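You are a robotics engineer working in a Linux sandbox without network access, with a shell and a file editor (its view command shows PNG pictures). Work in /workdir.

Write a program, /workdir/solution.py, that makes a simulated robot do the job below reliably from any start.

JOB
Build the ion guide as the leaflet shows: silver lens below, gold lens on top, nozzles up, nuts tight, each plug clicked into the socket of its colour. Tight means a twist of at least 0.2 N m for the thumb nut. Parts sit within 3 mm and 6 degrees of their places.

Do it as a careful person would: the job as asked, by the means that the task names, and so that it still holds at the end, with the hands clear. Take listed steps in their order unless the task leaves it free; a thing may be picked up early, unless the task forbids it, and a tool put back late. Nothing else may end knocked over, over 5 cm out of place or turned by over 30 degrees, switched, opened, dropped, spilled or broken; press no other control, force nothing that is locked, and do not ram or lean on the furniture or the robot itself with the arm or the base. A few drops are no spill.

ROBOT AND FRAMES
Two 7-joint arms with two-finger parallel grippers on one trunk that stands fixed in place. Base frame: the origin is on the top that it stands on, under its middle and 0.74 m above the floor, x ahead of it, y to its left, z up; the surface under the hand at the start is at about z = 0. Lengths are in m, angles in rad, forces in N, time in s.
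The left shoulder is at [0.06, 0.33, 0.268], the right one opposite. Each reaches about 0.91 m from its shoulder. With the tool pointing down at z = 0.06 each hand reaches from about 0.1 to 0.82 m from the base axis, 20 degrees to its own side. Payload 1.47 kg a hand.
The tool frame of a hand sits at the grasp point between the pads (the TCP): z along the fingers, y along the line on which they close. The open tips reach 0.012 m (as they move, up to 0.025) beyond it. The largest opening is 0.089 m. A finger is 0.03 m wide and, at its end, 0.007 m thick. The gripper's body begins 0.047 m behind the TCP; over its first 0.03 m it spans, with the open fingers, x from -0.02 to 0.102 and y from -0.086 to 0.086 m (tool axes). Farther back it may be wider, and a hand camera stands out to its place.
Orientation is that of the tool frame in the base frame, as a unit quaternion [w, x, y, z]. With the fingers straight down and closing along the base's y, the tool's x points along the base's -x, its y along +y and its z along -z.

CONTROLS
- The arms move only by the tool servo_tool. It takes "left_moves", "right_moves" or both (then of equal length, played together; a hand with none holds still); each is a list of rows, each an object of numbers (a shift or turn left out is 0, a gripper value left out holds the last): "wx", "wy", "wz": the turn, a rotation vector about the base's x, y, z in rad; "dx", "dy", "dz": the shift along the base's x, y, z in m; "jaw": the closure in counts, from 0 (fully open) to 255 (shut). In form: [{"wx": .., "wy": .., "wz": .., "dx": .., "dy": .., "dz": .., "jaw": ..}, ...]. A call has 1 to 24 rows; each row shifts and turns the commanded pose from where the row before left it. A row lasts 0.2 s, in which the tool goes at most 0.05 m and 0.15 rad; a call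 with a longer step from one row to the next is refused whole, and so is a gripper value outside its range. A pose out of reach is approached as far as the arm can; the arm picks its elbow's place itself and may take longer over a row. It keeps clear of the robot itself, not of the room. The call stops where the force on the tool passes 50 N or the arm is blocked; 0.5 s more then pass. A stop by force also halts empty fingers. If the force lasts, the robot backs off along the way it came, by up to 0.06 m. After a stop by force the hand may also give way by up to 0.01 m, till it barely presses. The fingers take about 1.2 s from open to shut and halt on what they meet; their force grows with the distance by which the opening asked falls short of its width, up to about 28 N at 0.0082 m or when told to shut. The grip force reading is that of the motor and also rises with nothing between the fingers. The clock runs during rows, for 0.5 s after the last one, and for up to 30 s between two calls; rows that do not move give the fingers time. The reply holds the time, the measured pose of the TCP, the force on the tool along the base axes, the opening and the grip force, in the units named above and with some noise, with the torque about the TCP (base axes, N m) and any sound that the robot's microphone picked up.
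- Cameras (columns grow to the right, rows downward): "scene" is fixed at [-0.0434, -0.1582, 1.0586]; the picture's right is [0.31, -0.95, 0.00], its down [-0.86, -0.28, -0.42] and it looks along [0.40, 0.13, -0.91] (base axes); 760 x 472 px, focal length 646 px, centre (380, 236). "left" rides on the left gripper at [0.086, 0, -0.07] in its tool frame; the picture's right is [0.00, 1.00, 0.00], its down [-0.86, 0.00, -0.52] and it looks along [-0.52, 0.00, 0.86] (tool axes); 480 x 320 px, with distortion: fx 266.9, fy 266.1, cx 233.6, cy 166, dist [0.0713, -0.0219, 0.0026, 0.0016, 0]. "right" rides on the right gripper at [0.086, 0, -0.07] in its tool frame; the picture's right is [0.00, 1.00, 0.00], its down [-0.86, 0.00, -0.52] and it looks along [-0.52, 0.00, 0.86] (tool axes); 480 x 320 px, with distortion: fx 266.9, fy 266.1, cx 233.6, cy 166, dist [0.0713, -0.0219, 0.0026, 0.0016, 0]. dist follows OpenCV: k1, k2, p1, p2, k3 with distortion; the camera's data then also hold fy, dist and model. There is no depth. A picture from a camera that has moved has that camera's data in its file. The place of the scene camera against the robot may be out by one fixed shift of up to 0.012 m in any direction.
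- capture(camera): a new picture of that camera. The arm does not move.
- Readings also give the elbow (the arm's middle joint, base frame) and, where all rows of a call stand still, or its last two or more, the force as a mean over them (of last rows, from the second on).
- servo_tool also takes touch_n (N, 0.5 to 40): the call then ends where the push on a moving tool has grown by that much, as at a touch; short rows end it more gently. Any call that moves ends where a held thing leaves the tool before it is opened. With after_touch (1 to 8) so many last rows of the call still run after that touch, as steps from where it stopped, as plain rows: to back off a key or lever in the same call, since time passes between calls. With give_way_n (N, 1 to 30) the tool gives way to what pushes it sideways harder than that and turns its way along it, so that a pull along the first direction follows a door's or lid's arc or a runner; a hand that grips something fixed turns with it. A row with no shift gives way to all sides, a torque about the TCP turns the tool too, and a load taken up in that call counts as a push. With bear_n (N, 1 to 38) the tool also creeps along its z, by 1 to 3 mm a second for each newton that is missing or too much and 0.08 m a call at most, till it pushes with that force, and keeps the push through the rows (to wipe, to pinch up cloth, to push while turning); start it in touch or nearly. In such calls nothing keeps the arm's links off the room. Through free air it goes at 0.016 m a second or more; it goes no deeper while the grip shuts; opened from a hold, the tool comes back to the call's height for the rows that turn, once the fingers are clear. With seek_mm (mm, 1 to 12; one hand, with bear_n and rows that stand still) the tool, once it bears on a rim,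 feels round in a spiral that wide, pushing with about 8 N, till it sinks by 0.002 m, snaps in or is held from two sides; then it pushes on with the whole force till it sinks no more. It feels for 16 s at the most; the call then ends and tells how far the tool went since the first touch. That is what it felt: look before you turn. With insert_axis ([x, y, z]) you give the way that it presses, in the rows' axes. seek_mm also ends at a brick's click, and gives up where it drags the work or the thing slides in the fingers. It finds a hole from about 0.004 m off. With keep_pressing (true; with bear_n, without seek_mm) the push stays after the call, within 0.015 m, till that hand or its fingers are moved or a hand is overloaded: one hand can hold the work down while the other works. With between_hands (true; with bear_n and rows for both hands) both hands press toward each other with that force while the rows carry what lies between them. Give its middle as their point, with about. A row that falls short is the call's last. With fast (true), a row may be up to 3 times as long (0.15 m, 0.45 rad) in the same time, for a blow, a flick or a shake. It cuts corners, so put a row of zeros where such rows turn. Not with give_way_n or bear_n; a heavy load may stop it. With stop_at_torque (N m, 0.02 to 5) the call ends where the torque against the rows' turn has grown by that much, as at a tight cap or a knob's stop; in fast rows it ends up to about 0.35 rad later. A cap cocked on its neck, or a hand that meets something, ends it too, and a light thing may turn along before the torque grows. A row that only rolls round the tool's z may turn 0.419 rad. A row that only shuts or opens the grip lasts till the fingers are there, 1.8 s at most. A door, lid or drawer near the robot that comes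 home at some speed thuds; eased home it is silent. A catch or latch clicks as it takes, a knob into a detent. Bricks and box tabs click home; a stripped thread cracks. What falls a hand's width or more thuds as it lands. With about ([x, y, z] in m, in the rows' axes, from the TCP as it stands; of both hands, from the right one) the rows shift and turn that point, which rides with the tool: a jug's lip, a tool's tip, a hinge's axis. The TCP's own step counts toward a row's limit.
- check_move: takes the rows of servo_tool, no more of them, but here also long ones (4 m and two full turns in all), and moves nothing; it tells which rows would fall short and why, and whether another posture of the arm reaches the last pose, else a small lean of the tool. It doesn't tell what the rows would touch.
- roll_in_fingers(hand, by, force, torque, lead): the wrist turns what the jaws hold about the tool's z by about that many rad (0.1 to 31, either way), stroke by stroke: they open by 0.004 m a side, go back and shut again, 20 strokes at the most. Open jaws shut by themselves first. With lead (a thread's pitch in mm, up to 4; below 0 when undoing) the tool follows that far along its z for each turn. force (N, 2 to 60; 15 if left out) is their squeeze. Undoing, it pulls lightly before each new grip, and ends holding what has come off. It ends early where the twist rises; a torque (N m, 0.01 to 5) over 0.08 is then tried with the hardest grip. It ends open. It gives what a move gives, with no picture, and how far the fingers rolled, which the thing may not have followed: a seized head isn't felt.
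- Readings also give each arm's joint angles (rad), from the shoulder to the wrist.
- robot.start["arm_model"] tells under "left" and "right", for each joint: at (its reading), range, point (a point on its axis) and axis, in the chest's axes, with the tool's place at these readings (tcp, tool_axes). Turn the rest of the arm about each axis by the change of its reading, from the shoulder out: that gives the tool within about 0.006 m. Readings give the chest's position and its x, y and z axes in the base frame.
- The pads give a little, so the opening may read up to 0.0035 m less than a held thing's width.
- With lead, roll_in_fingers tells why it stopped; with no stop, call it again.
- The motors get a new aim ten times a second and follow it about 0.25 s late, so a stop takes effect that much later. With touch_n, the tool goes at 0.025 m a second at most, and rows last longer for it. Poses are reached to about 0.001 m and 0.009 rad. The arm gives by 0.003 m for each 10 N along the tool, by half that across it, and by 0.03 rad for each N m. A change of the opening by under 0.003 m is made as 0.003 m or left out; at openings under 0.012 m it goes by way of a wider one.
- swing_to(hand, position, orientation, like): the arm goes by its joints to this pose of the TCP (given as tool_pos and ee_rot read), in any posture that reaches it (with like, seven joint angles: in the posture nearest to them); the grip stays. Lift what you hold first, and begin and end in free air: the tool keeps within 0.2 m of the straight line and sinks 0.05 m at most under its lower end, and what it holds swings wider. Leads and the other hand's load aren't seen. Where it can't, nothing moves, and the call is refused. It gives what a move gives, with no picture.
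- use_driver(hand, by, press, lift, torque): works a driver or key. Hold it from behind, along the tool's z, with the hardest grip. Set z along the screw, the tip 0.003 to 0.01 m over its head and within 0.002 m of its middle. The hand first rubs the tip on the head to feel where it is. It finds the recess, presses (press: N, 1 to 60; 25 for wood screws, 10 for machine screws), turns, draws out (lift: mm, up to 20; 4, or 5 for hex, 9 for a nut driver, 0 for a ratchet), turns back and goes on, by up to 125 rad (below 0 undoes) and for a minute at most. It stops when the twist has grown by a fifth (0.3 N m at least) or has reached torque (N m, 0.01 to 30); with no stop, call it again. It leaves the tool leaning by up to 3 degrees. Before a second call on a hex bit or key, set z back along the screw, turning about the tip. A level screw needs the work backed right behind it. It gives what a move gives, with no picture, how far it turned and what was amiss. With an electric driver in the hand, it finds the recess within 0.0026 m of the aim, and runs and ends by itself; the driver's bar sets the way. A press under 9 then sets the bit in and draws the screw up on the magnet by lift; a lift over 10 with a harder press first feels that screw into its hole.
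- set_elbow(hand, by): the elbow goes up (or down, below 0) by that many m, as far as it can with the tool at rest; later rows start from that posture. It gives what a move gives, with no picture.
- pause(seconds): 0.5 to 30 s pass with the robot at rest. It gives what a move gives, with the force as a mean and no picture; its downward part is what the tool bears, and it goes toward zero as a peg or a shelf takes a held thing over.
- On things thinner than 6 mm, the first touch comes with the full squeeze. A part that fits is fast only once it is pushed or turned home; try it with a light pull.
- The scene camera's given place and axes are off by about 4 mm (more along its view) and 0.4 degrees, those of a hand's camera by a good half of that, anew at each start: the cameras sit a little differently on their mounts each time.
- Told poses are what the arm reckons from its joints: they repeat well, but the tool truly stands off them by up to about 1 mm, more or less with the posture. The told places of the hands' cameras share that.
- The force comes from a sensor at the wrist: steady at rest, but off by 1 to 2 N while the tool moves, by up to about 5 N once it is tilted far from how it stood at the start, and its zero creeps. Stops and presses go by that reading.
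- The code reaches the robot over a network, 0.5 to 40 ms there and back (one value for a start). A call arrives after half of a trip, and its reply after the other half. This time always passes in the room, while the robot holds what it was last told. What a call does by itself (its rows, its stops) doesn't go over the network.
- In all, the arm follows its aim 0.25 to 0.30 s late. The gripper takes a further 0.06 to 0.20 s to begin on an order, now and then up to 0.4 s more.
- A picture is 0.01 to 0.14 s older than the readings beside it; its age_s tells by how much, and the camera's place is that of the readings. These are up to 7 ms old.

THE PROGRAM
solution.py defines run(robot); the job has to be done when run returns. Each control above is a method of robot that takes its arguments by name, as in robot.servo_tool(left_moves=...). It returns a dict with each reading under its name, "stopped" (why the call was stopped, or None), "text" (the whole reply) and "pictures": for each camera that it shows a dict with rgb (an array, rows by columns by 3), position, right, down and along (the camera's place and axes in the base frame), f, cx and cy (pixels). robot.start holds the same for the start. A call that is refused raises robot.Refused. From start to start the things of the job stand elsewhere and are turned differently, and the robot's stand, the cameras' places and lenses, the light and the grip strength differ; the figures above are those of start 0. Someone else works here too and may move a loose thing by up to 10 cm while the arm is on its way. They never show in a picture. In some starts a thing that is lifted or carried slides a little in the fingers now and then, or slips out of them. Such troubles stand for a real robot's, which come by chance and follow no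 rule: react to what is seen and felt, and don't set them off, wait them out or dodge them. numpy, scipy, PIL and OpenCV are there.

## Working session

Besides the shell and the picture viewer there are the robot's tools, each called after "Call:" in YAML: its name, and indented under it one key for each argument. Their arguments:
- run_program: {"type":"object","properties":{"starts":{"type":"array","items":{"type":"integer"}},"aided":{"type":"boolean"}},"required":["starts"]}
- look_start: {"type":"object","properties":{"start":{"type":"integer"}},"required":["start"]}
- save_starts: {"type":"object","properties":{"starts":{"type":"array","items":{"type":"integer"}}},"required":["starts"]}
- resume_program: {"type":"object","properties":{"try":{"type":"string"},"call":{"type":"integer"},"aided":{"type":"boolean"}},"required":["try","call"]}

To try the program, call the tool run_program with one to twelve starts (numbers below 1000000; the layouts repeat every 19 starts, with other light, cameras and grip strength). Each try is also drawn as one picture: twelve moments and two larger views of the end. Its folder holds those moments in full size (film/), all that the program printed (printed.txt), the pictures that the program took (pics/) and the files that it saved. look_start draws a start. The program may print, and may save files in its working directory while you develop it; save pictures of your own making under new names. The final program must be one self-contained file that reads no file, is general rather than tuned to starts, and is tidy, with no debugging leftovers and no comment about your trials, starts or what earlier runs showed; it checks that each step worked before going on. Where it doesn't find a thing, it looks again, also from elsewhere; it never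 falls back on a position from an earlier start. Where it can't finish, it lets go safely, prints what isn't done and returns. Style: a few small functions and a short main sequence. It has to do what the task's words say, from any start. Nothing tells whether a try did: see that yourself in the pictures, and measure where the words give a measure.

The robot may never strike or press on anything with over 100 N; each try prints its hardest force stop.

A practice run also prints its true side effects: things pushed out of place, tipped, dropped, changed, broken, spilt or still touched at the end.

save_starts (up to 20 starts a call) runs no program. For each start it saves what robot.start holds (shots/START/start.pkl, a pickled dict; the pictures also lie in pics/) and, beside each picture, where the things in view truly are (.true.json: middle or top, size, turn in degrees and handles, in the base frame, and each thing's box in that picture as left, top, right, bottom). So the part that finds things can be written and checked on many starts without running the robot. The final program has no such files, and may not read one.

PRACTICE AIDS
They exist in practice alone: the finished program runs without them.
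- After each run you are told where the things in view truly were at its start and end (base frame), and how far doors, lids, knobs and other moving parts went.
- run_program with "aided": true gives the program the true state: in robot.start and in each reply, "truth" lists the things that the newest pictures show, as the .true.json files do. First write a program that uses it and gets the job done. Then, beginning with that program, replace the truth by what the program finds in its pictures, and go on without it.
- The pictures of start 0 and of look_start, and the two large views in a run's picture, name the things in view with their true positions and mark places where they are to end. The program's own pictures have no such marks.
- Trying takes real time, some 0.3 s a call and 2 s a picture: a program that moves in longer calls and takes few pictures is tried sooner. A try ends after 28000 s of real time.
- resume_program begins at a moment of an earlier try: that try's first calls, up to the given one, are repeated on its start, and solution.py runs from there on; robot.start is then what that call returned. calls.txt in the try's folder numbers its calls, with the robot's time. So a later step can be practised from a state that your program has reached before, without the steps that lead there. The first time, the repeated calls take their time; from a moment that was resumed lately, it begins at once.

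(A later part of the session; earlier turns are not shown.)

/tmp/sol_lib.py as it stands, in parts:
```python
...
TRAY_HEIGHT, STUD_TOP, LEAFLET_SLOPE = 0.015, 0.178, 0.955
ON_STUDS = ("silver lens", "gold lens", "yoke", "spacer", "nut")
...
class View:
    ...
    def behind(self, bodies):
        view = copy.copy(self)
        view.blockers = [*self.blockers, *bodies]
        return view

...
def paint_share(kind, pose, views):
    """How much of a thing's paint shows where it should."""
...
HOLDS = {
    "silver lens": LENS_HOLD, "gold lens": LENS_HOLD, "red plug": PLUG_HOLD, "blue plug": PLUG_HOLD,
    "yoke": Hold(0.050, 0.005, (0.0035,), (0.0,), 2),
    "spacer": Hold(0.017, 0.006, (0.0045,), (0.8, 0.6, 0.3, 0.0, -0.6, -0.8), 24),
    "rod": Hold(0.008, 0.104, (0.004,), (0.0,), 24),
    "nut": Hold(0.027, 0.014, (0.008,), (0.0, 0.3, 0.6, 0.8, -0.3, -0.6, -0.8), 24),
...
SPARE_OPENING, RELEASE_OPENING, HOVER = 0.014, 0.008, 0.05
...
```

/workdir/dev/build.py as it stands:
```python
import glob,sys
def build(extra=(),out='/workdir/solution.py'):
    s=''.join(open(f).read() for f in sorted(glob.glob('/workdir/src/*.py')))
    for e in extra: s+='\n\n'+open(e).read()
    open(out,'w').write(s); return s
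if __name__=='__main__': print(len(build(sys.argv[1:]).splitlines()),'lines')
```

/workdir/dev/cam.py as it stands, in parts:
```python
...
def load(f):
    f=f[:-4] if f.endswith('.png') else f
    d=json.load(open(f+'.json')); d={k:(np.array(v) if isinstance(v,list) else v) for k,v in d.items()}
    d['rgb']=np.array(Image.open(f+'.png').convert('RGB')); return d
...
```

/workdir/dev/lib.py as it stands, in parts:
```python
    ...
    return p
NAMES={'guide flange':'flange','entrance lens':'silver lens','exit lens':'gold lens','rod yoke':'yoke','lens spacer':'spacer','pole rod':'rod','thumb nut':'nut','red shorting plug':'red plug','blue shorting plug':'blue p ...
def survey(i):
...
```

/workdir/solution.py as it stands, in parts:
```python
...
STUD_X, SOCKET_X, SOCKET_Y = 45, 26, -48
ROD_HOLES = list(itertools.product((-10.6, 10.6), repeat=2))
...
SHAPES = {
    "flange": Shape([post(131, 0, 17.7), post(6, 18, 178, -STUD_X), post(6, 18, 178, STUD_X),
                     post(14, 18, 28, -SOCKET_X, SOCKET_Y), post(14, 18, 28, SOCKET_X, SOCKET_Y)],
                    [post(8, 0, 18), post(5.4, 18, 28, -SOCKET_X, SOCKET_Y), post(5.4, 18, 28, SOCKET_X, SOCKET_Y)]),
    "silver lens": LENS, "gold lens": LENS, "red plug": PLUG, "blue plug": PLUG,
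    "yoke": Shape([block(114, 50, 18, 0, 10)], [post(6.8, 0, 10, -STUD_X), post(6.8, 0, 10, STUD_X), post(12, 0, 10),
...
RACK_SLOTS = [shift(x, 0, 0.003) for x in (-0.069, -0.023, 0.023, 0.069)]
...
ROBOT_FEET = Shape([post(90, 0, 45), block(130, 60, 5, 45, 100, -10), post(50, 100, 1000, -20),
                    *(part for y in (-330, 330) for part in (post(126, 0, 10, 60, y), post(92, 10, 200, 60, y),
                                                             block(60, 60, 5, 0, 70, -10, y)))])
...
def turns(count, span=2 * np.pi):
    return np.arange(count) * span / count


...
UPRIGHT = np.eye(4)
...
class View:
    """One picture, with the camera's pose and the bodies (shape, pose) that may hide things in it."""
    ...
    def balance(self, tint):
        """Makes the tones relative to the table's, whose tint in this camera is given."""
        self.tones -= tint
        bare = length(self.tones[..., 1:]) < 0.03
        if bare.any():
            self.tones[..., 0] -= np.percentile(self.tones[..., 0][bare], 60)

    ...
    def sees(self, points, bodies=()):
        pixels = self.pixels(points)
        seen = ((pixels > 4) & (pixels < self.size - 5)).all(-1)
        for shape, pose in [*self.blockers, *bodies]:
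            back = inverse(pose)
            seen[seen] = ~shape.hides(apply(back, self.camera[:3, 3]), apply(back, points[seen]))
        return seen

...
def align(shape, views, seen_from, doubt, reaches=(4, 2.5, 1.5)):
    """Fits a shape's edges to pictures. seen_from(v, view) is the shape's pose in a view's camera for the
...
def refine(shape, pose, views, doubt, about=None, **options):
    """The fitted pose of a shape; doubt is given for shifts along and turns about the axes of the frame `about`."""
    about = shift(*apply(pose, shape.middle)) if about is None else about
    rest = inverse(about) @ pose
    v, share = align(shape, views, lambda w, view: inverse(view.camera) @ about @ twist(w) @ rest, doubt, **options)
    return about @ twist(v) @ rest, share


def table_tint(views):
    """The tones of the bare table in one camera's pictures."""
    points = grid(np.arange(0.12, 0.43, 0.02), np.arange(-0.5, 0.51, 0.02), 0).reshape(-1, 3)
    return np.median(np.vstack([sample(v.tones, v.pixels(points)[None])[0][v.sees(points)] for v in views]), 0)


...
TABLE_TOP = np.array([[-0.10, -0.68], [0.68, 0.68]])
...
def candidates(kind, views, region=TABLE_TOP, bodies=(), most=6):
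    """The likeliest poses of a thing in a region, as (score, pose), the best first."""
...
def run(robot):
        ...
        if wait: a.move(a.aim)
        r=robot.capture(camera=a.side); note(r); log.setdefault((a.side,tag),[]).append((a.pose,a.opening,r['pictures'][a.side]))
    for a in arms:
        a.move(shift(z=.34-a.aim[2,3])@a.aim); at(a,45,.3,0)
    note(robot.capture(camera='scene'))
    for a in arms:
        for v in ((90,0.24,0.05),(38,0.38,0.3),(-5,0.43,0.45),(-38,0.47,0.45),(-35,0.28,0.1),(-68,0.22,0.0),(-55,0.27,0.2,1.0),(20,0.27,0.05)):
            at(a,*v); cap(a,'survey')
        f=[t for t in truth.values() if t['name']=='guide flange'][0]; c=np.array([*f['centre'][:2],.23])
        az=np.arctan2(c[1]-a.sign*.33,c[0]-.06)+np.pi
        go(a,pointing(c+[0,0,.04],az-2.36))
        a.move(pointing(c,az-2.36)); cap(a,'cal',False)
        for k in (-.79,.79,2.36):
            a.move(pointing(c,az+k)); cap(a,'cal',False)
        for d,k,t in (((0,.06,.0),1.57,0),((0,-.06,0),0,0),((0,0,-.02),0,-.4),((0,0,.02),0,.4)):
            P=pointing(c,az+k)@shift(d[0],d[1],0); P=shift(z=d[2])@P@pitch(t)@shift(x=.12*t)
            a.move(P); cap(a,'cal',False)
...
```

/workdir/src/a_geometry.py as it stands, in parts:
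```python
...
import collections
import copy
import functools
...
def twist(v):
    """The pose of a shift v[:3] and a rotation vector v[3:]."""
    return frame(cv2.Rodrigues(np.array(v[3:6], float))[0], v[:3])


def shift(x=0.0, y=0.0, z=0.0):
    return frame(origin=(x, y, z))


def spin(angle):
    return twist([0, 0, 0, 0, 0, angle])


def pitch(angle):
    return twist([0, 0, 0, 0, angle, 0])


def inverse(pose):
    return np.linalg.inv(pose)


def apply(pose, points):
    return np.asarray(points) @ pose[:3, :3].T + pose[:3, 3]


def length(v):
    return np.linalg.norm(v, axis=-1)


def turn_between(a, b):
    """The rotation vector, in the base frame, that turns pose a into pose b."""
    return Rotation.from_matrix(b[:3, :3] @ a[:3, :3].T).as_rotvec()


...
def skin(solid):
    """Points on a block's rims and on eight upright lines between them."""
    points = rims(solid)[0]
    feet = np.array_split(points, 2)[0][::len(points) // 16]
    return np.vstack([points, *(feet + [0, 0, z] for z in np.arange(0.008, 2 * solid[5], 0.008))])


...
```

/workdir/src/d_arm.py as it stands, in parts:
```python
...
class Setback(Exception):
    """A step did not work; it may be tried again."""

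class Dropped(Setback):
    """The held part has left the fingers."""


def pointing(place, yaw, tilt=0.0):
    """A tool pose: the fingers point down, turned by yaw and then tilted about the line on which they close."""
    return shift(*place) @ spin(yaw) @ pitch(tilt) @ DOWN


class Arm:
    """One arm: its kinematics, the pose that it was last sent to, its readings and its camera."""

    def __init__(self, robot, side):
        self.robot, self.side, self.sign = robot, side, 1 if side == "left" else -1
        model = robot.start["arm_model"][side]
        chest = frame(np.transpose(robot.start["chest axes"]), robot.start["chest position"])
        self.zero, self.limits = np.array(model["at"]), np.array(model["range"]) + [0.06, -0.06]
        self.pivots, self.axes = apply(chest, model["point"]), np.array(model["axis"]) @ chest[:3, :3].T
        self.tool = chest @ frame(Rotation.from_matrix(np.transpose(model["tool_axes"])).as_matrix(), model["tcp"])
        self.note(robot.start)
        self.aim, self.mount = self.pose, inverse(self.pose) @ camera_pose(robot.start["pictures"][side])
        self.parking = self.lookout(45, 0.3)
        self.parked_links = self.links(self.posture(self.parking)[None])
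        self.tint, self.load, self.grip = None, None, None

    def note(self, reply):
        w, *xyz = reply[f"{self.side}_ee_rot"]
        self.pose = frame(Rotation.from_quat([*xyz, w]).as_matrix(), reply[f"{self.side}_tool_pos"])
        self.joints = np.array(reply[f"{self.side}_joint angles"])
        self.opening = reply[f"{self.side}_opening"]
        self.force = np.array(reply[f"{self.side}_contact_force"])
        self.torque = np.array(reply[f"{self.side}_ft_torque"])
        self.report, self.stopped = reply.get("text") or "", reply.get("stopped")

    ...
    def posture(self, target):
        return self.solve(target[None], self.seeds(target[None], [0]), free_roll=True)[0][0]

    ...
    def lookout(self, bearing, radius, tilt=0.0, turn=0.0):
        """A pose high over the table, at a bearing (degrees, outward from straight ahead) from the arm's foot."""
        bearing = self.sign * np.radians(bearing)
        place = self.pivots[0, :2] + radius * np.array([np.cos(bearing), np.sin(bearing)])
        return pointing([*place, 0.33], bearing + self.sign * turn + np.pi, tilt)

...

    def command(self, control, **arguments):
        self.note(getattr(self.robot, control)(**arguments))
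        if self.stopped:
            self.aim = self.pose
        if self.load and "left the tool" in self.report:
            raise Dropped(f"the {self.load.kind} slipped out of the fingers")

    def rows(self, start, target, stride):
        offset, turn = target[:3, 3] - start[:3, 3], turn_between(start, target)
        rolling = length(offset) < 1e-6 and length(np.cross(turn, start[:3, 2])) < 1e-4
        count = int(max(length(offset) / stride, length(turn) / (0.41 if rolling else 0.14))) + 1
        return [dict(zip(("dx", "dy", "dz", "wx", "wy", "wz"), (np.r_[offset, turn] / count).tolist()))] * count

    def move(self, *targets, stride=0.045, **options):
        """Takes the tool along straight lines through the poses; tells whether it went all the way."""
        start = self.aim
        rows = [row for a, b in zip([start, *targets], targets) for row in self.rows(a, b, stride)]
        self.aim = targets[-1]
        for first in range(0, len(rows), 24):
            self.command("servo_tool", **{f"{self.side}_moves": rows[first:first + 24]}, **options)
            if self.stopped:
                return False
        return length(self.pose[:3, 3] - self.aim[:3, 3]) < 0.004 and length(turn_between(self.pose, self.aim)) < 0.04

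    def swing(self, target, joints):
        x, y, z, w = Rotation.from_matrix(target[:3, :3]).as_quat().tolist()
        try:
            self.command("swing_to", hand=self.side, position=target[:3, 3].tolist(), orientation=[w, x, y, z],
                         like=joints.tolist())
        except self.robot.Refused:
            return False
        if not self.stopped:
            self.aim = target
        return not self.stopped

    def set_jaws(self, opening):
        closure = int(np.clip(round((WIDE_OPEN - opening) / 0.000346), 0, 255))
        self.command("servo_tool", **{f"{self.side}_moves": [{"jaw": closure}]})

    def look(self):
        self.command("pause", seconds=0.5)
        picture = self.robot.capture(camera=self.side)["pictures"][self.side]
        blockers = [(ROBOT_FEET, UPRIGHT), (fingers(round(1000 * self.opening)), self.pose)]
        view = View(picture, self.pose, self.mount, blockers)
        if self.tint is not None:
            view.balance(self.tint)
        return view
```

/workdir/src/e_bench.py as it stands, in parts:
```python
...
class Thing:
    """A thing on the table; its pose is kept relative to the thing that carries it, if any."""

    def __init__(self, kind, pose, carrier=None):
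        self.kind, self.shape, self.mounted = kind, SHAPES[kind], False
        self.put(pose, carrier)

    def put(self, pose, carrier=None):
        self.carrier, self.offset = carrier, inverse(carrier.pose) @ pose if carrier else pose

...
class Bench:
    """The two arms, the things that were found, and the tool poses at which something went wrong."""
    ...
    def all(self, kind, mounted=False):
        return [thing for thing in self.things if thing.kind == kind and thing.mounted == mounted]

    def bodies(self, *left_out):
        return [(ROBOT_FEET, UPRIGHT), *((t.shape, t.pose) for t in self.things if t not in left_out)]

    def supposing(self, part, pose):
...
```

```bash
cd /workdir; python - <<'E'
p='/workdir/src/d_arm.py'; s=open(p).read()
s=s.replace("self.tint, self.load, self.grip = None, None, None","self.tint, self.load, self.way_out = None, None, []")
i=s.index('    def command(self'); j=s.index('    def set_jaws')
s=s[:i]+'''    def command(self, control, **arguments):
        self.note(getattr(self.robot, control)(**arguments))
        if self.load and "left the tool" in self.report:
            self.aim = self.pose
            raise Dropped(f"the {self.load.kind} slipped out of the fingers")

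    def is_at(self, pose):
        return length(self.pose[:3, 3] - pose[:3, 3]) < 0.003 and length(turn_between(self.pose, pose)) < 0.04

    def move(self, *targets, stride=0.045, **options):
        """Takes the tool along straight lines through the poses; tells whether it went all the way."""
        rows = [row for a, b in zip([self.aim, *targets], targets) for row in rows_between(a, b, stride)]
        for first in range(0, len(rows), 24):
            self.command("servo_tool", **{f"{self.side}_moves": rows[first:first + 24]}, **options)
            if self.stopped:
                break
        arrived = not self.stopped and self.is_at(targets[-1])
        on_line = shift(z=self.pose[2, 3] - targets[-1][2, 3]) @ targets[-1]
        self.aim = targets[-1] if arrived else on_line if self.is_at(on_line) else self.pose
        return arrived

    def go(self, *targets, **options):
        if not self.move(*targets, **options):
            raise Setback(f"the {self.side} hand did not get through")

    def lower(self, depth, force, speed=0.025):
        """Goes straight down until it feels a push; tells how far it came."""
        start = self.aim[2, 3]
        self.move(shift(z=-depth) @ self.aim, stride=0.045 if speed >= 0.025 else 0.2 * speed, touch_n=force)
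        return start - self.pose[2, 3]

    def swing(self, target, joints=None):
        x, y, z, w = Rotation.from_matrix(target[:3, :3]).as_quat().tolist()
        try:
            self.command("swing_to", hand=self.side, position=target[:3, 3].tolist(), orientation=[w, x, y, z],
                         like=(self.posture(target) if joints is None else joints).tolist())
        except self.robot.Refused:
            return False
        self.aim = target if self.is_at(target) else self.pose
        return self.is_at(target)

'''+s[j:]
s=s.replace('''class Arm:''','''def rows_between(start, end, stride):
    offset, turn = end[:3, 3] - start[:3, 3], turn_between(start, end)
    rolling = length(offset) < 1e-6 and length(np.cross(turn, start[:3, 2])) < 1e-4
    count = int(max(length(offset) / stride, length(turn) / (0.41 if rolling else 0.14))) + 1
    return [dict(zip(("dx", "dy", "dz", "wx", "wy", "wz"), (np.r_[offset, turn] / count).tolist()))] * count


class Arm:''')
s=s.replace('''        view = View(picture, self.pose, self.mount, blockers)
        if self.tint is not None:
            view.balance(self.tint)
        return view
''','''        view = View(picture, self.pose, self.mount, blockers)
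        if self.tint is not None:
            view.balance(self.tint)
        return view
''')
open(p,'w').write(s)
p='/workdir/src/e_bench.py'; s=open(p).read()
s=s.replace('''        return [(ROBOT_FEET, UPRIGHT), *((t.shape, t.pose) for t in self.things if t not in left_out)]
''','''        standing = (thing for thing in self.things if thing not in left_out and thing.carrier not in self.arms)
        return [(ROBOT_FEET, UPRIGHT), *((thing.shape, thing.pose) for thing in standing)]
''')
s+='''
    def travel(self, arm, target, joints=None):
        """Swings an arm to a pose high over the table, with the other arm out of its way."""
        other = self.other(arm)
        if not other.is_at(other.parking):
            other.swing(other.parking)
        if not (arm.swing(target, joints) or arm.swing(arm.parking) and arm.swing(target, joints)):
            raise Setback(f"the {arm.side} arm found no way")
'''
open(p,'w').write(s)
E
cat > src/g_look.py <<'E'


# ---------------------------------------------------------------- looking

STOCK = {"leaflet": 1, "flange": 1, "gold lens": 1, "silver lens": 1, "tray": 1, "yoke": 2, "rack": 1, "stand": 1,
         "nut": 2, "spacer": 4, "red plug": 1, "blue plug": 1}
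LOOKOUTS = [(90, 0.24, 0.05, 0), (38, 0.38, 0.3, 0), (-5, 0.43, 0.45, 0), (-38, 0.47, 0.45, 0),
            (-35, 0.28, 0.1, 0), (-68, 0.22, 0, 0), (-55, 0.27, 0.2, 1.0), (20, 0.27, 0.05, 0)]
BACK_OF_TABLE = np.array([[0.36, -0.6], [0.64, 0.6]])

# How far a pose may be off before a fit: shifts along and turns about x, y and z.
ON_TABLE = (0.004, 0.004, 0.0003, 0.002, 0.002, 0.1)
ON_SEAT = (0.0004, 0.0004, 0.004, 0.01, 0.01, 0.01)
IN_FINGERS = (0.002, 0.0002, 0.0007, 0.003, 0.015, 0.003)


def measure(bench, thing, views, doubt=ON_TABLE, about=None):
    """A thing's pose as the views show it, and how well its edges and its paint agree with them (0 to 1)."""
    views = [view.behind(bench.bodies(thing)[1:]) for view in views]
    pose, share = refine(thing.shape, thing.pose, views, doubt, about, reaches=(6, 3, 1.5, 1.5))
    return pose, share * paint_share(thing.kind, pose, views)


def measure_held(part, views):
    """Corrects where a part sits in the fingers; tells how well the views agree."""
    pads = shift(*apply(part.offset, [0, 0, HOLDS[part.kind].height]))
    rest = inverse(pads) @ part.offset
    v, share = align(part.shape, views, lambda w, view: inverse(view.camera) @ view.tool @ pads @ twist(w) @ rest,
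                     IN_FINGERS, reaches=(10, 5, 2.5, 1.5))
    part.offset = pads @ twist(v) @ rest
    return share


def survey(bench, arm, turn=0.0):
    views = []
    for bearing, radius, tilt, own_turn in LOOKOUTS:
        with contextlib.suppress(Setback):
            bench.travel(arm, arm.lookout(bearing, radius, tilt, own_turn + turn))
            views.append(arm.look())
    if arm.tint is None:
        arm.tint = table_tint(views)
        for view in views:
            view.balance(arm.tint)
    return views


def best_views(views, thing):
    points = apply(thing.pose, thing.shape.skin[::5])
    merits = [view.sees(points).mean() / length(view.camera[:3, 3] - points.mean(0)) for view in views]
    return [views[i] for i in np.argsort(merits)[-3:]]


def discover(bench, kind, views, count, region=TABLE_TOP):
    """Up to `count` things of a kind that the views show and that are not known yet."""
    found = []
    for score, pose in candidates(kind, views, region, bench.bodies()[1:], count + 2):
        thing = Thing(kind, pose)
        thing.offset, quality = measure(bench, thing, best_views(views, thing))
        found.append((np.sqrt(score * quality), thing))
    found.sort(key=lambda entry: -entry[0])
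    return [thing for merit, thing in found[:count] if merit > 0.15]


def take_stock(bench, views, kinds):
    """Adds the missing things of some kinds to the bench; tells whether all are there now."""
    def missing(kind):
        return STOCK[kind] - sum(thing.kind == kind for thing in bench.things)

    for kind in filter(missing, kinds):
        for thing in discover(bench, kind, views, missing(kind), BACK_OF_TABLE if kind == "leaflet" else TABLE_TOP):
            bench.things.append(thing)
            if kind == "rack":
                bench.things += [Thing("rod", thing.pose @ slot, thing) for slot in RACK_SLOTS]
    return not any(map(missing, kinds))


def calibrate(bench, arm, flange):
    """Finds how a hand's camera truly sits, from pictures of the flange taken all round."""
    toward = flange.pose[:2, 3] - arm.pivots[0, :2]
    middle = [*(arm.pivots[0, :2] + toward * np.clip(length(toward), 0.28, 0.52) / length(toward)), 0.23]
    facing, views = np.arctan2(toward[1], toward[0]) + np.pi, []
    bench.travel(arm, shift(z=0.06) @ pointing(middle, facing - 2.36))
    for turn, aside, tilt in ((-2.36, 0, 0), (-0.79, 0, 0), (0, -0.06, 0), (0, 0, -0.4), (0, 0, 0.4),
                              (0.79, 0, 0), (1.57, 0.06, 0), (2.36, 0, 0)):
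        arm.move(pointing(middle, facing + turn) @ shift(0, aside, -0.05 * tilt) @ pitch(tilt) @ shift(0.12 * tilt))
        views.append(arm.look())
    arm.move(shift(z=0.06) @ arm.aim)
    v, _ = align(flange.shape, views,
                 lambda w, view: inverse(view.camera @ twist(w[:6])) @ shift(*w[6:9]) @ flange.pose @ spin(w[9]),
                 [0.0025, 0.0025, 0.005, 0.004, 0.004, 0.004, 0.005, 0.005, 0.0002, 0.05], (10, 6, 4, 2.5, 1.5, 1.5))
    arm.mount = arm.mount @ twist(v[:6])
    flange.put(shift(*v[6:9]) @ flange.pose @ spin(v[9]))


def look_over_table(bench, views, kinds):
    """Looks for missing things of some kinds, from new places each time, until all are found."""
    for turn in (0.0, 0.7, -0.7):
        if views and take_stock(bench, [view for arm in views for view in views[arm]], kinds):
            return True
        for arm in bench.arms:
            views[arm] = views.get(arm, []) + survey(bench, arm, turn if len(views) < 2 else turn or 0.35)
    return take_stock(bench, [view for arm in views for view in views[arm]], kinds)


def get_to_know(bench):
    """Lifts and parks the arms, finds the flange, calibrates the cameras on it and finds everything else."""
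    for arm in bench.arms:
        arm.move(shift(z=0.34 - arm.aim[2, 3]) @ arm.aim)
    views = {}
    look_over_table(bench, views, ["leaflet", "flange"])
    if not bench.all("flange"):
        raise Setback("the flange was not found")
    for arm in reversed(bench.arms):
        calibrate(bench, arm, bench.all("flange")[0])
        for view in views[arm]:
            view.camera = view.tool @ arm.mount
    look_over_table(bench, views, list(STOCK))
E
sed -i 's/^import copy$/import contextlib\nimport copy/' src/a_geometry.py
python - <<'E'
p='/workdir/src/e_bench.py'; s=open(p).read()
s=s.replace('''    def __init__(self, kind, pose, carrier=None):''','''    def __init__(self, kind, pose, carrier=None):''')
open(p,'w').write(s)
E
cat > src/h_skills.py <<'E'


# ---------------------------------------------------------------- handling

HOPS = [shift()] + [spin(angle) @ shift(radius) @ spin(-angle)
                    for radius, count in ((0.0009, 5), (0.0018, 7)) for angle in turns(count)]
PIN_LENGTH = 0.009


def come_over(bench, way):
    bench.attempt = way.arm, way.tool
    bench.travel(way.arm, way.top, way.joints)
    way.arm.way_out = [way.top]


def back_out(arm):
    """Goes straight up out of the work, and on to where the way down began."""
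    if arm.way_out:
        top = arm.way_out.pop()
        slanted = length(top[:2, 3] - arm.aim[:2, 3]) > 0.02
        rise = np.clip(top[2, 3] - arm.aim[2, 3], 0, HOVER if slanted else 1)
        arm.move(shift(z=rise) @ arm.aim, *[top] * int(slanted))


def pick(bench, part, way):
    """Takes a part up, after a close look at it."""
    arm, width = way.arm, way.grip.width
    come_over(bench, way)
    arm.set_jaws(width + SPARE_OPENING)
    arm.go(shift(z=HOVER) @ way.tool)
    part.put(way.pose, part.carrier)
    pose, quality = measure(bench, part, [arm.look()])
    if quality < 0.25:
        raise Missing(part)
    tool = pose @ way.grip.pose
    arm.go(shift(z=0.025) @ tool)
    if arm.lower(0.025, 7) < 0.0235:
        raise Setback(f"something is in the way of the {part.kind}")
    arm.set_jaws(0)
    if abs(arm.opening - width) > 0.003:
        raise Missing(part)
    arm.load, part.carrier, part.offset = part, arm, inverse(way.grip.pose)
    part.offset[[0, 2], 3] = (inverse(arm.pose) @ pose)[[0, 2], 3]
    back_out(arm)


def release(arm, carrier=None):
    part, arm.load = arm.load, None
    part.put(part.pose, carrier)
    arm.set_jaws(arm.opening + RELEASE_OPENING)


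def set_down(bench, part, way):
    arm = way.arm
    come_over(bench, way)
    arm.go(shift(z=HOVER) @ way.tool, shift(z=0.015) @ way.tool)
    arm.lower(0.017, 6)
    release(arm)
    part.put(way.pose)
    back_out(arm)


def sight(bench, arm, flange, over):
    """Measures the flange and the held part from both sides of a pose over the studs."""
    views, part = [], arm.load
    for aside in (-0.04, 0.04):
        arm.go(over @ shift(y=aside))
        views.append(arm.look())
    if measure_held(part, views) < 0.2:
        raise Setback(f"the {part.kind} does not sit in the fingers as it should")
    remeasure(bench, flange, views, part)
    arm.go(over)


def remeasure(bench, thing, views, held):
    views = [view.behind([(held.shape, view.tool @ held.offset)]) for view in views]
    pose, quality = measure(bench, thing, views)
    if quality < 0.2:
        raise Missing(thing)
    thing.put(pose, thing.carrier)


def feel_in(bench, arm, anchor, entry):
    """Lowers the held part into its entry, a pose on the anchor; where it meets a rim, it tries a little aside."""
    part = arm.load
    for number, hop in enumerate(HOPS):
        def hover():
            return hop @ shift(z=0.004) @ anchor.pose @ entry @ inverse(part.offset)

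        arm.go(hover())
        view = arm.look()
        measure_held(part, [view])
        if number == 0 and part.kind not in ON_STUDS:
            remeasure(bench, anchor, [view], part)
        arm.go(hover())
        if arm.lower(0.010, 6, speed=0.01) > 0.008:
            return
        arm.go(shift(z=0.006) @ arm.aim)
    raise Setback(f"the {part.kind} does not go in")


def mount(bench, part, way, anchor):
    """Brings the held part to its seat, as far down as the hand has room, lets go and sees that it sits."""
    arm, flange = way.arm, bench.all("flange")[0]
    seat, height = inverse(anchor.pose) @ way.pose, way.pose[2, 3]
    lift = STUD_TOP - height if part.kind in ON_STUDS else PIN_LENGTH
    come_over(bench, way)
    sight(bench, arm, flange, shift(z=STUD_TOP + 0.015 - height) @ way.pose @ way.grip.pose)
    feel_in(bench, arm, anchor, shift(z=lift) @ seat)
    if "plug" in part.kind:
        arm.lower(arm.aim[2, 3] - way.tool[2, 3] + 0.010, 28, speed=0.01)
    else:
        arm.lower(arm.aim[2, 3] - way.tool[2, 3] + 0.002, 10)
    release(arm)
    part.put(anchor.pose @ seat, anchor)
    pose, quality = measure(bench, part, [arm.look()], ON_SEAT)
    part.mounted = True
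    back_out(arm)


def tighten(bench, nut):
    pass
E
cat > src/i_main.py <<'E'


# ---------------------------------------------------------------- the job

def at(x, y, z):
    return shift(x / 1000, y / 1000, z / 1000)


# The leaflet's steps: a part, the thing that takes it, and its seat on that thing (mm).
STEPS = [
    ("red plug", "flange", at(-SOCKET_X, SOCKET_Y, 19)), ("blue plug", "flange", at(SOCKET_X, SOCKET_Y, 19)),
    ("silver lens", "flange", at(0, 0, 18)),
    *(("spacer", "flange", at(x, 0, 22)) for x in (-STUD_X, STUD_X)),
    ("yoke", "flange", at(0, 0, 34)),
    *(("rod", "yoke", at(x, y, 1)) for x, y in ROD_HOLES),
    ("yoke", "flange", at(0, 0, 134)),
    *(("spacer", "flange", at(x, 0, 144)) for x in (-STUD_X, STUD_X)),
    ("gold lens", "flange", at(0, 0, 156)),
    *(("nut", "flange", at(x, 0, 168)) for x in (-STUD_X, STUD_X)),
]


def bring(bench, kind, anchor, seat):
    """Moves a part of a kind to its seat, or to where it can be taken for that; tells whether it is mounted."""
    parts, seat = bench.all(kind), anchor.pose @ seat
    for find_way in (way_to_seat, way_round):
        for part in parts:
            way = find_way(bench, part, seat)
            if way:
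                pick(bench, part, way[0])
                if find_way is way_to_seat:
                    mount(bench, part, way[1], anchor)
                else:
                    set_down(bench, part, way[1])
                return part.mounted
    raise Setback(f"no {kind} can be reached")


def install(bench, kind, anchor_kind, seat):
    for _ in range(4):
        anchor = next(thing for thing in bench.things if thing.kind == anchor_kind and (thing.mounted or anchor_kind == "flange"))
        if bring(bench, kind, anchor, seat):
            return


def run(robot):
    bench = Bench(robot)
    get_to_know(bench)
    for step in STEPS:
        install(bench, *step)
E
python - <<'E'
p='/workdir/src/d_arm.py'; s=open(p).read()
s=s.replace('''class Dropped(Setback):''','''class Missing(Setback):
    """A thing is not where it was."""

    def __init__(self, thing):
        super().__init__(f"the {thing.kind} is not where it was")
        self.thing = thing


class Dropped(Setback):''')
open(p,'w').write(s)
E
cat > dev/hooks.py <<'E'
# ---- dev hooks
import pickle, time, os, traceback, re
np.set_printoptions(precision=4, suppress=True, linewidth=200)
LOG = open('log.txt', 'w'); STATE = {'n': 0, 'clock': 0, 'truth': [], 'caps': 0}
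TN = {'guide flange':'flange','entrance lens':'silver lens','exit lens':'gold lens','rod yoke':'yoke','lens spacer':'spacer','pole rod':'rod','thumb nut':'nut','red shorting plug':'red plug','blue shorting plug':'blue plug','plug stand':'stand','rod stand':'rack','ion guide leaflet':'leaflet','lens rest':'tray'}
def log(*a): print('%d %.0f' % (STATE['n'], STATE['clock']), *a, file=LOG, flush=True)
class Spy:
    def __init__(s, robot): s._r = robot; s.start = robot.start; s.Refused = robot.Refused
    def __getattr__(s, name):
        f = getattr(s._r, name)
        def call(**k):
            STATE['n'] += 1
            try: r = f(**k)
            except s._r.Refused as e:
                log('   REFUSED', name, str(e)[:200]); raise
            STATE['clock'] = r.get('clock', STATE['clock'])
            if name == 'capture': STATE['truth'] = r.get('truth', []); STATE['caps'] += 1; return r
            h = k.get('hand') or ('left' if 'left_moves' in k else 'right' if 'right_moves' in k else None)
            if h:
                rows = k.get(h + '_moves', []); o = {a: b for a, b in k.items() if 'moves' not in a and a not in ('hand', 'position', 'orientation', 'like')}
                d = np.array([[x.get(c, 0) for c in ('dx', 'dy', 'dz')] for x in rows]).sum(0) * 1000 if rows else ''
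                extra = {a: b for a, b in r.items() if not a.startswith(('left_', 'right_', 'chest')) and a not in ('text', 'pictures', 'clock', 'stopped', 'truth')}
                log('   .', name[:5], h[0], np.round(d, 1) if rows else '', rows[0].get('jaw', '') if rows else '', o or '', '->', np.round(np.array(r[h + '_tool_pos']) * 1000, 1), 'F', r[h + '_contact_force'], 'Tz', r[h + '_ft_torque'][2], 'w', r[h + '_opening'], (r['stopped'] or '')[:150], extra or '')
            return r
        return call
def truth_of(kind, pose):
    c = apply(pose, SHAPES[kind].middle); T = [t for t in STATE['truth'] if TN.get(t['name']) == kind]
    if not T: return ''
    t = min(T, key=lambda t: length(c - t['centre']))
    return 'err %s tilt %s yaw %s' % (np.round((c - t['centre']) * 1000, 1), t['tilt'], t['yaw'])
def wrapf(name, before=None, after=None):
    f = globals()[name]
    def g(*a, **k):
        t0 = time.process_time(); m = before(*a, **k) if before else None
        r = f(*a, **k)
        if after: after(r, m, time.process_time() - t0, *a, **k)
        return r
    globals()[name] = g
def rv(a, b): return np.round(turn_between(a, b), 3)
wrapf('measure', None, lambda r, m, t, bench, thing, *a, **k: STATE.get('quiet') or log('  measure', thing.kind, 'q %.2f' % r[1], 'moved', np.round((r[0] - thing.pose)[:3, 3] * 1000, 1), rv(thing.pose, r[0]), truth_of(thing.kind, r[0]), 'cap', STATE['caps']))
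wrapf('measure_held', lambda part, v: part.offset.copy(), lambda r, m, t, part, v: log('  held', part.kind, 'q %.2f' % r, 'moved', np.round((apply(part.offset, part.shape.middle) - apply(m, part.shape.middle)) * 1000, 1), rv(m, part.offset), truth_of(part.kind, part.pose), 'cap', STATE['caps']))
wrapf('discover', lambda *a, **k: STATE.update(quiet=1), lambda r, m, t, bench, kind, *a, **k: (STATE.update(quiet=0), log(' discover', kind, '%.1fs' % t, [np.round(x.pose[:2, 3], 3).tolist() for x in r])))
def desc(w): return '%s c%.1f tilt %.2f at %s J%s' % (w.arm.side, w.cost, np.arctan2(w.tool[2, 0], -w.tool[2, 2]), np.round(w.tool[:3, 3], 3), np.round(w.joints, 1))
for nm in ('pick', 'set_down', 'mount'): wrapf(nm, lambda bench, part, way, *a, nm=nm: log(nm.upper(), part.kind, desc(way)))
def save_state(bench, tag):
    R = [a.robot for a in bench.arms]
    for a in bench.arms: a.robot = None
    pickle.dump(flatten(bench), open('state_%s.pkl' % tag, 'wb'))
    for a, r in zip(bench.arms, R): a.robot = r
def flatten(bench):
    objs = [*bench.arms, *bench.things]; ix = lambda o: None if o is None else [o is x for x in objs].index(True)
    return dict(arms=[{k: v for k, v in vars(a).items() if k not in ('robot', 'load')} for a in bench.arms],
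                things=[(t.kind, t.offset, ix(t.carrier), t.mounted) for t in bench.things], n=STATE['n'])
def unflatten(d, robot):
    bench = Bench.__new__(Bench); bench.arms = []; bench.mishaps = []
    for v in d['arms']:
        a = Arm.__new__(Arm); vars(a).update(v); a.robot = robot; a.load = None; bench.arms.append(a)
    bench.things = [Thing(k, o) for k, o, c, m in d['things']]; objs = [*bench.arms, *bench.things]
    for t, (k, o, c, m) in zip(bench.things, d['things']): t.carrier = None if c is None else objs[c]; t.mounted = m
    return bench
wrapf('install', lambda bench, kind, *a: (log('STEP', kind), save_state(bench, '%04d' % STATE['n'])))
def save_views(bench, views, kinds):
    if len(kinds) > 5: pickle.dump(([(v.rgb.astype(np.uint8), v.tool, v.camera, v.focal, v.centre, v.distortion, v.tones.astype(np.float16)) for v in views]), open('views.pkl', 'wb'))
wrapf('take_stock', save_views)
wrapf('calibrate', lambda b, arm, f: arm.mount.copy(), lambda r, m, t, b, arm, f: log('CAL', arm.side, np.round((inverse(m) @ arm.mount)[:3, 3] * 1000, 1), rv(m, arm.mount), truth_of('flange', f.pose)))
real_run = run
def run(robot):
    try: real_run(Spy(robot))
    except Exception as e:
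        log(traceback.format_exc()); print('FAILED', repr(e)[:100])
    log('END')
E
python dev/build.py dev/hooks.py; python -c "
import ast;ast.parse(open('/workdir/solution.py').read())"; python -m pyflakes solution.py 2>/dev/null | head
```

```text
1215 lines
```

Call:
run_program:
  starts: [3,1]
  aided: true

```text
start 3: the program ran to its end; ended at 244 s after 224 calls; force stops 0; side effects: ig plug blue is still touched; picture: runs/015_start3/film.png
truly, at the start (base frame, m): guide flange middle [0.306, 0.029, 0.089], turned -87.0 degrees; entrance lens middle [0.328, 0.204, 0.021], turned -87.0 degrees; exit lens middle [0.408, 0.208, 0.021], turned -87.0 degrees; rod yoke middle [0.529, 0.273, 0.005], turned 12.0 degrees; rod yoke middle [0.094, -0.066, 0.005], turned -84.0 degrees; lens spacer middle [0.079, 0.221, 0.006], turned -81.0 degrees; lens spacer middle [0.237, 0.354, 0.006], turned 67.0 degrees; lens spacer middle [0.21, 0.151, 0.006], turned 170.0 degrees; lens spacer middle [0.204, 0.249, 0.006], turned -14.0 degrees; pole rod middle [0.407, -0.174, 0.057], turned -104.0 degrees; pole rod middle [0.396, -0.219, 0.057], turned -104.0 degrees; pole rod middle [0.384, -0.264, 0.057], turned -104.0 degrees; pole rod middle [0.373, -0.308, 0.057], turned -104.0 degrees; thumb nut middle [0.335, -0.092, 0.01], turned -124.0 degrees; thumb nut middle [0.304, -0.408, 0.01], turned -66.0 degrees; red shorting plug middle [0.204, -0.051, 0.007], turned 119.0 degrees
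truly, at the end (base frame, m): guide flange middle [0.306, 0.029, 0.089], turned -87.0 degrees; entrance lens middle [0.328, 0.204, 0.021], turned -87.0 degrees; exit lens middle [0.408, 0.208, 0.021], turned -87.0 degrees; rod yoke middle [0.529, 0.273, 0.005], turned 12.0 degrees; rod yoke middle [0.094, -0.066, 0.005], turned -84.0 degrees; lens spacer middle [0.079, 0.221, 0.006], turned -81.0 degrees; lens spacer middle [0.237, 0.354, 0.006], turned 67.0 degrees; lens spacer middle [0.21, 0.151, 0.006], turned 170.0 degrees; lens spacer middle [0.204, 0.249, 0.006], turned -14.0 degrees; pole rod middle [0.407, -0.174, 0.057], turned -104.0 degrees; pole rod middle [0.396, -0.219, 0.057], turned -104.0 degrees; pole rod middle [0.384, -0.264, 0.057], turned -104.0 degrees; pole rod middle [0.373, -0.308, 0.057], turned -104.0 degrees; thumb nut middle [0.335, -0.092, 0.01], turned -124.0 degrees; thumb nut middle [0.304, -0.408, 0.01], turned -66.0 degrees; red shorting plug middle [0.257, 0.053, 0.036], turned 124.0 degrees
FAILED Missing('the flange is not where it was')

start 1: the program ran to its end; ended at 168 s after 137 calls; force stops 0; side effects: none; picture: runs/015_start1/film.png
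truly, at the start (base frame, m): guide flange middle [0.283, -0.01, 0.089], turned -96.0 degrees; entrance lens middle [0.33, 0.185, 0.021], turned -90.0 degrees; exit lens middle [0.41, 0.185, 0.021], turned -90.0 degrees; rod yoke middle [0.2, 0.292, 0.005], turned 176.0 degrees; rod yoke middle [0.127, -0.215, 0.005], turned -9.0 degrees; lens spacer middle [0.252, 0.213, 0.006], turned 104.0 degrees; lens spacer middle [0.123, -0.027, 0.006], turned -173.0 degrees; lens spacer middle [0.184, 0.447, 0.006], turned 77.0 degrees; lens spacer middle [0.385, 0.006, 0.006], turned 53.0 degrees; pole rod middle [0.433, -0.142, 0.057], turned -102.0 degrees; pole rod middle [0.423, -0.187, 0.057], turned -102.0 degrees; pole rod middle [0.413, -0.232, 0.057], turned -102.0 degrees; pole rod middle [0.403, -0.277, 0.057], turned -102.0 degrees; thumb nut middle [0.445, -0.393, 0.01], turned 66.0 degrees; thumb nut middle [0.25, -0.172, 0.01], turned -115.0 degrees; blue shorting plug middle [0.229, -0.258, 0.007], turned -33.0 degrees
truly, at the end (base frame, m): guide flange middle [0.283, -0.01, 0.089], turned -96.0 degrees; entrance lens middle [0.33, 0.185, 0.021], turned -90.0 degrees; exit lens middle [0.41, 0.185, 0.021], turned -90.0 degrees; rod yoke middle [0.2, 0.292, 0.005], turned 176.0 degrees; rod yoke middle [0.127, -0.215, 0.005], turned -9.0 degrees; lens spacer middle [0.252, 0.213, 0.006], turned 104.0 degrees; lens spacer middle [0.123, -0.027, 0.006], turned -173.0 degrees; lens spacer middle [0.184, 0.447, 0.006], turned 77.0 degrees; lens spacer middle [0.385, 0.006, 0.006], turned 53.0 degrees; pole rod middle [0.433, -0.142, 0.057], turned -102.0 degrees; pole rod middle [0.423, -0.187, 0.057], turned -102.0 degrees; pole rod middle [0.413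, -0.232, 0.057], turned -102.0 degrees; pole rod middle [0.403, -0.277, 0.057], turned -102.0 degrees; thumb nut middle [0.445, -0.393, 0.01], turned 66.0 degrees; thumb nut middle [0.25, -0.172, 0.01], turned -115.0 degrees; red shorting plug middle [0.238, 0.022, 0.045], turned 144.0 degrees
FAILED Setback('the left arm found no way')
```

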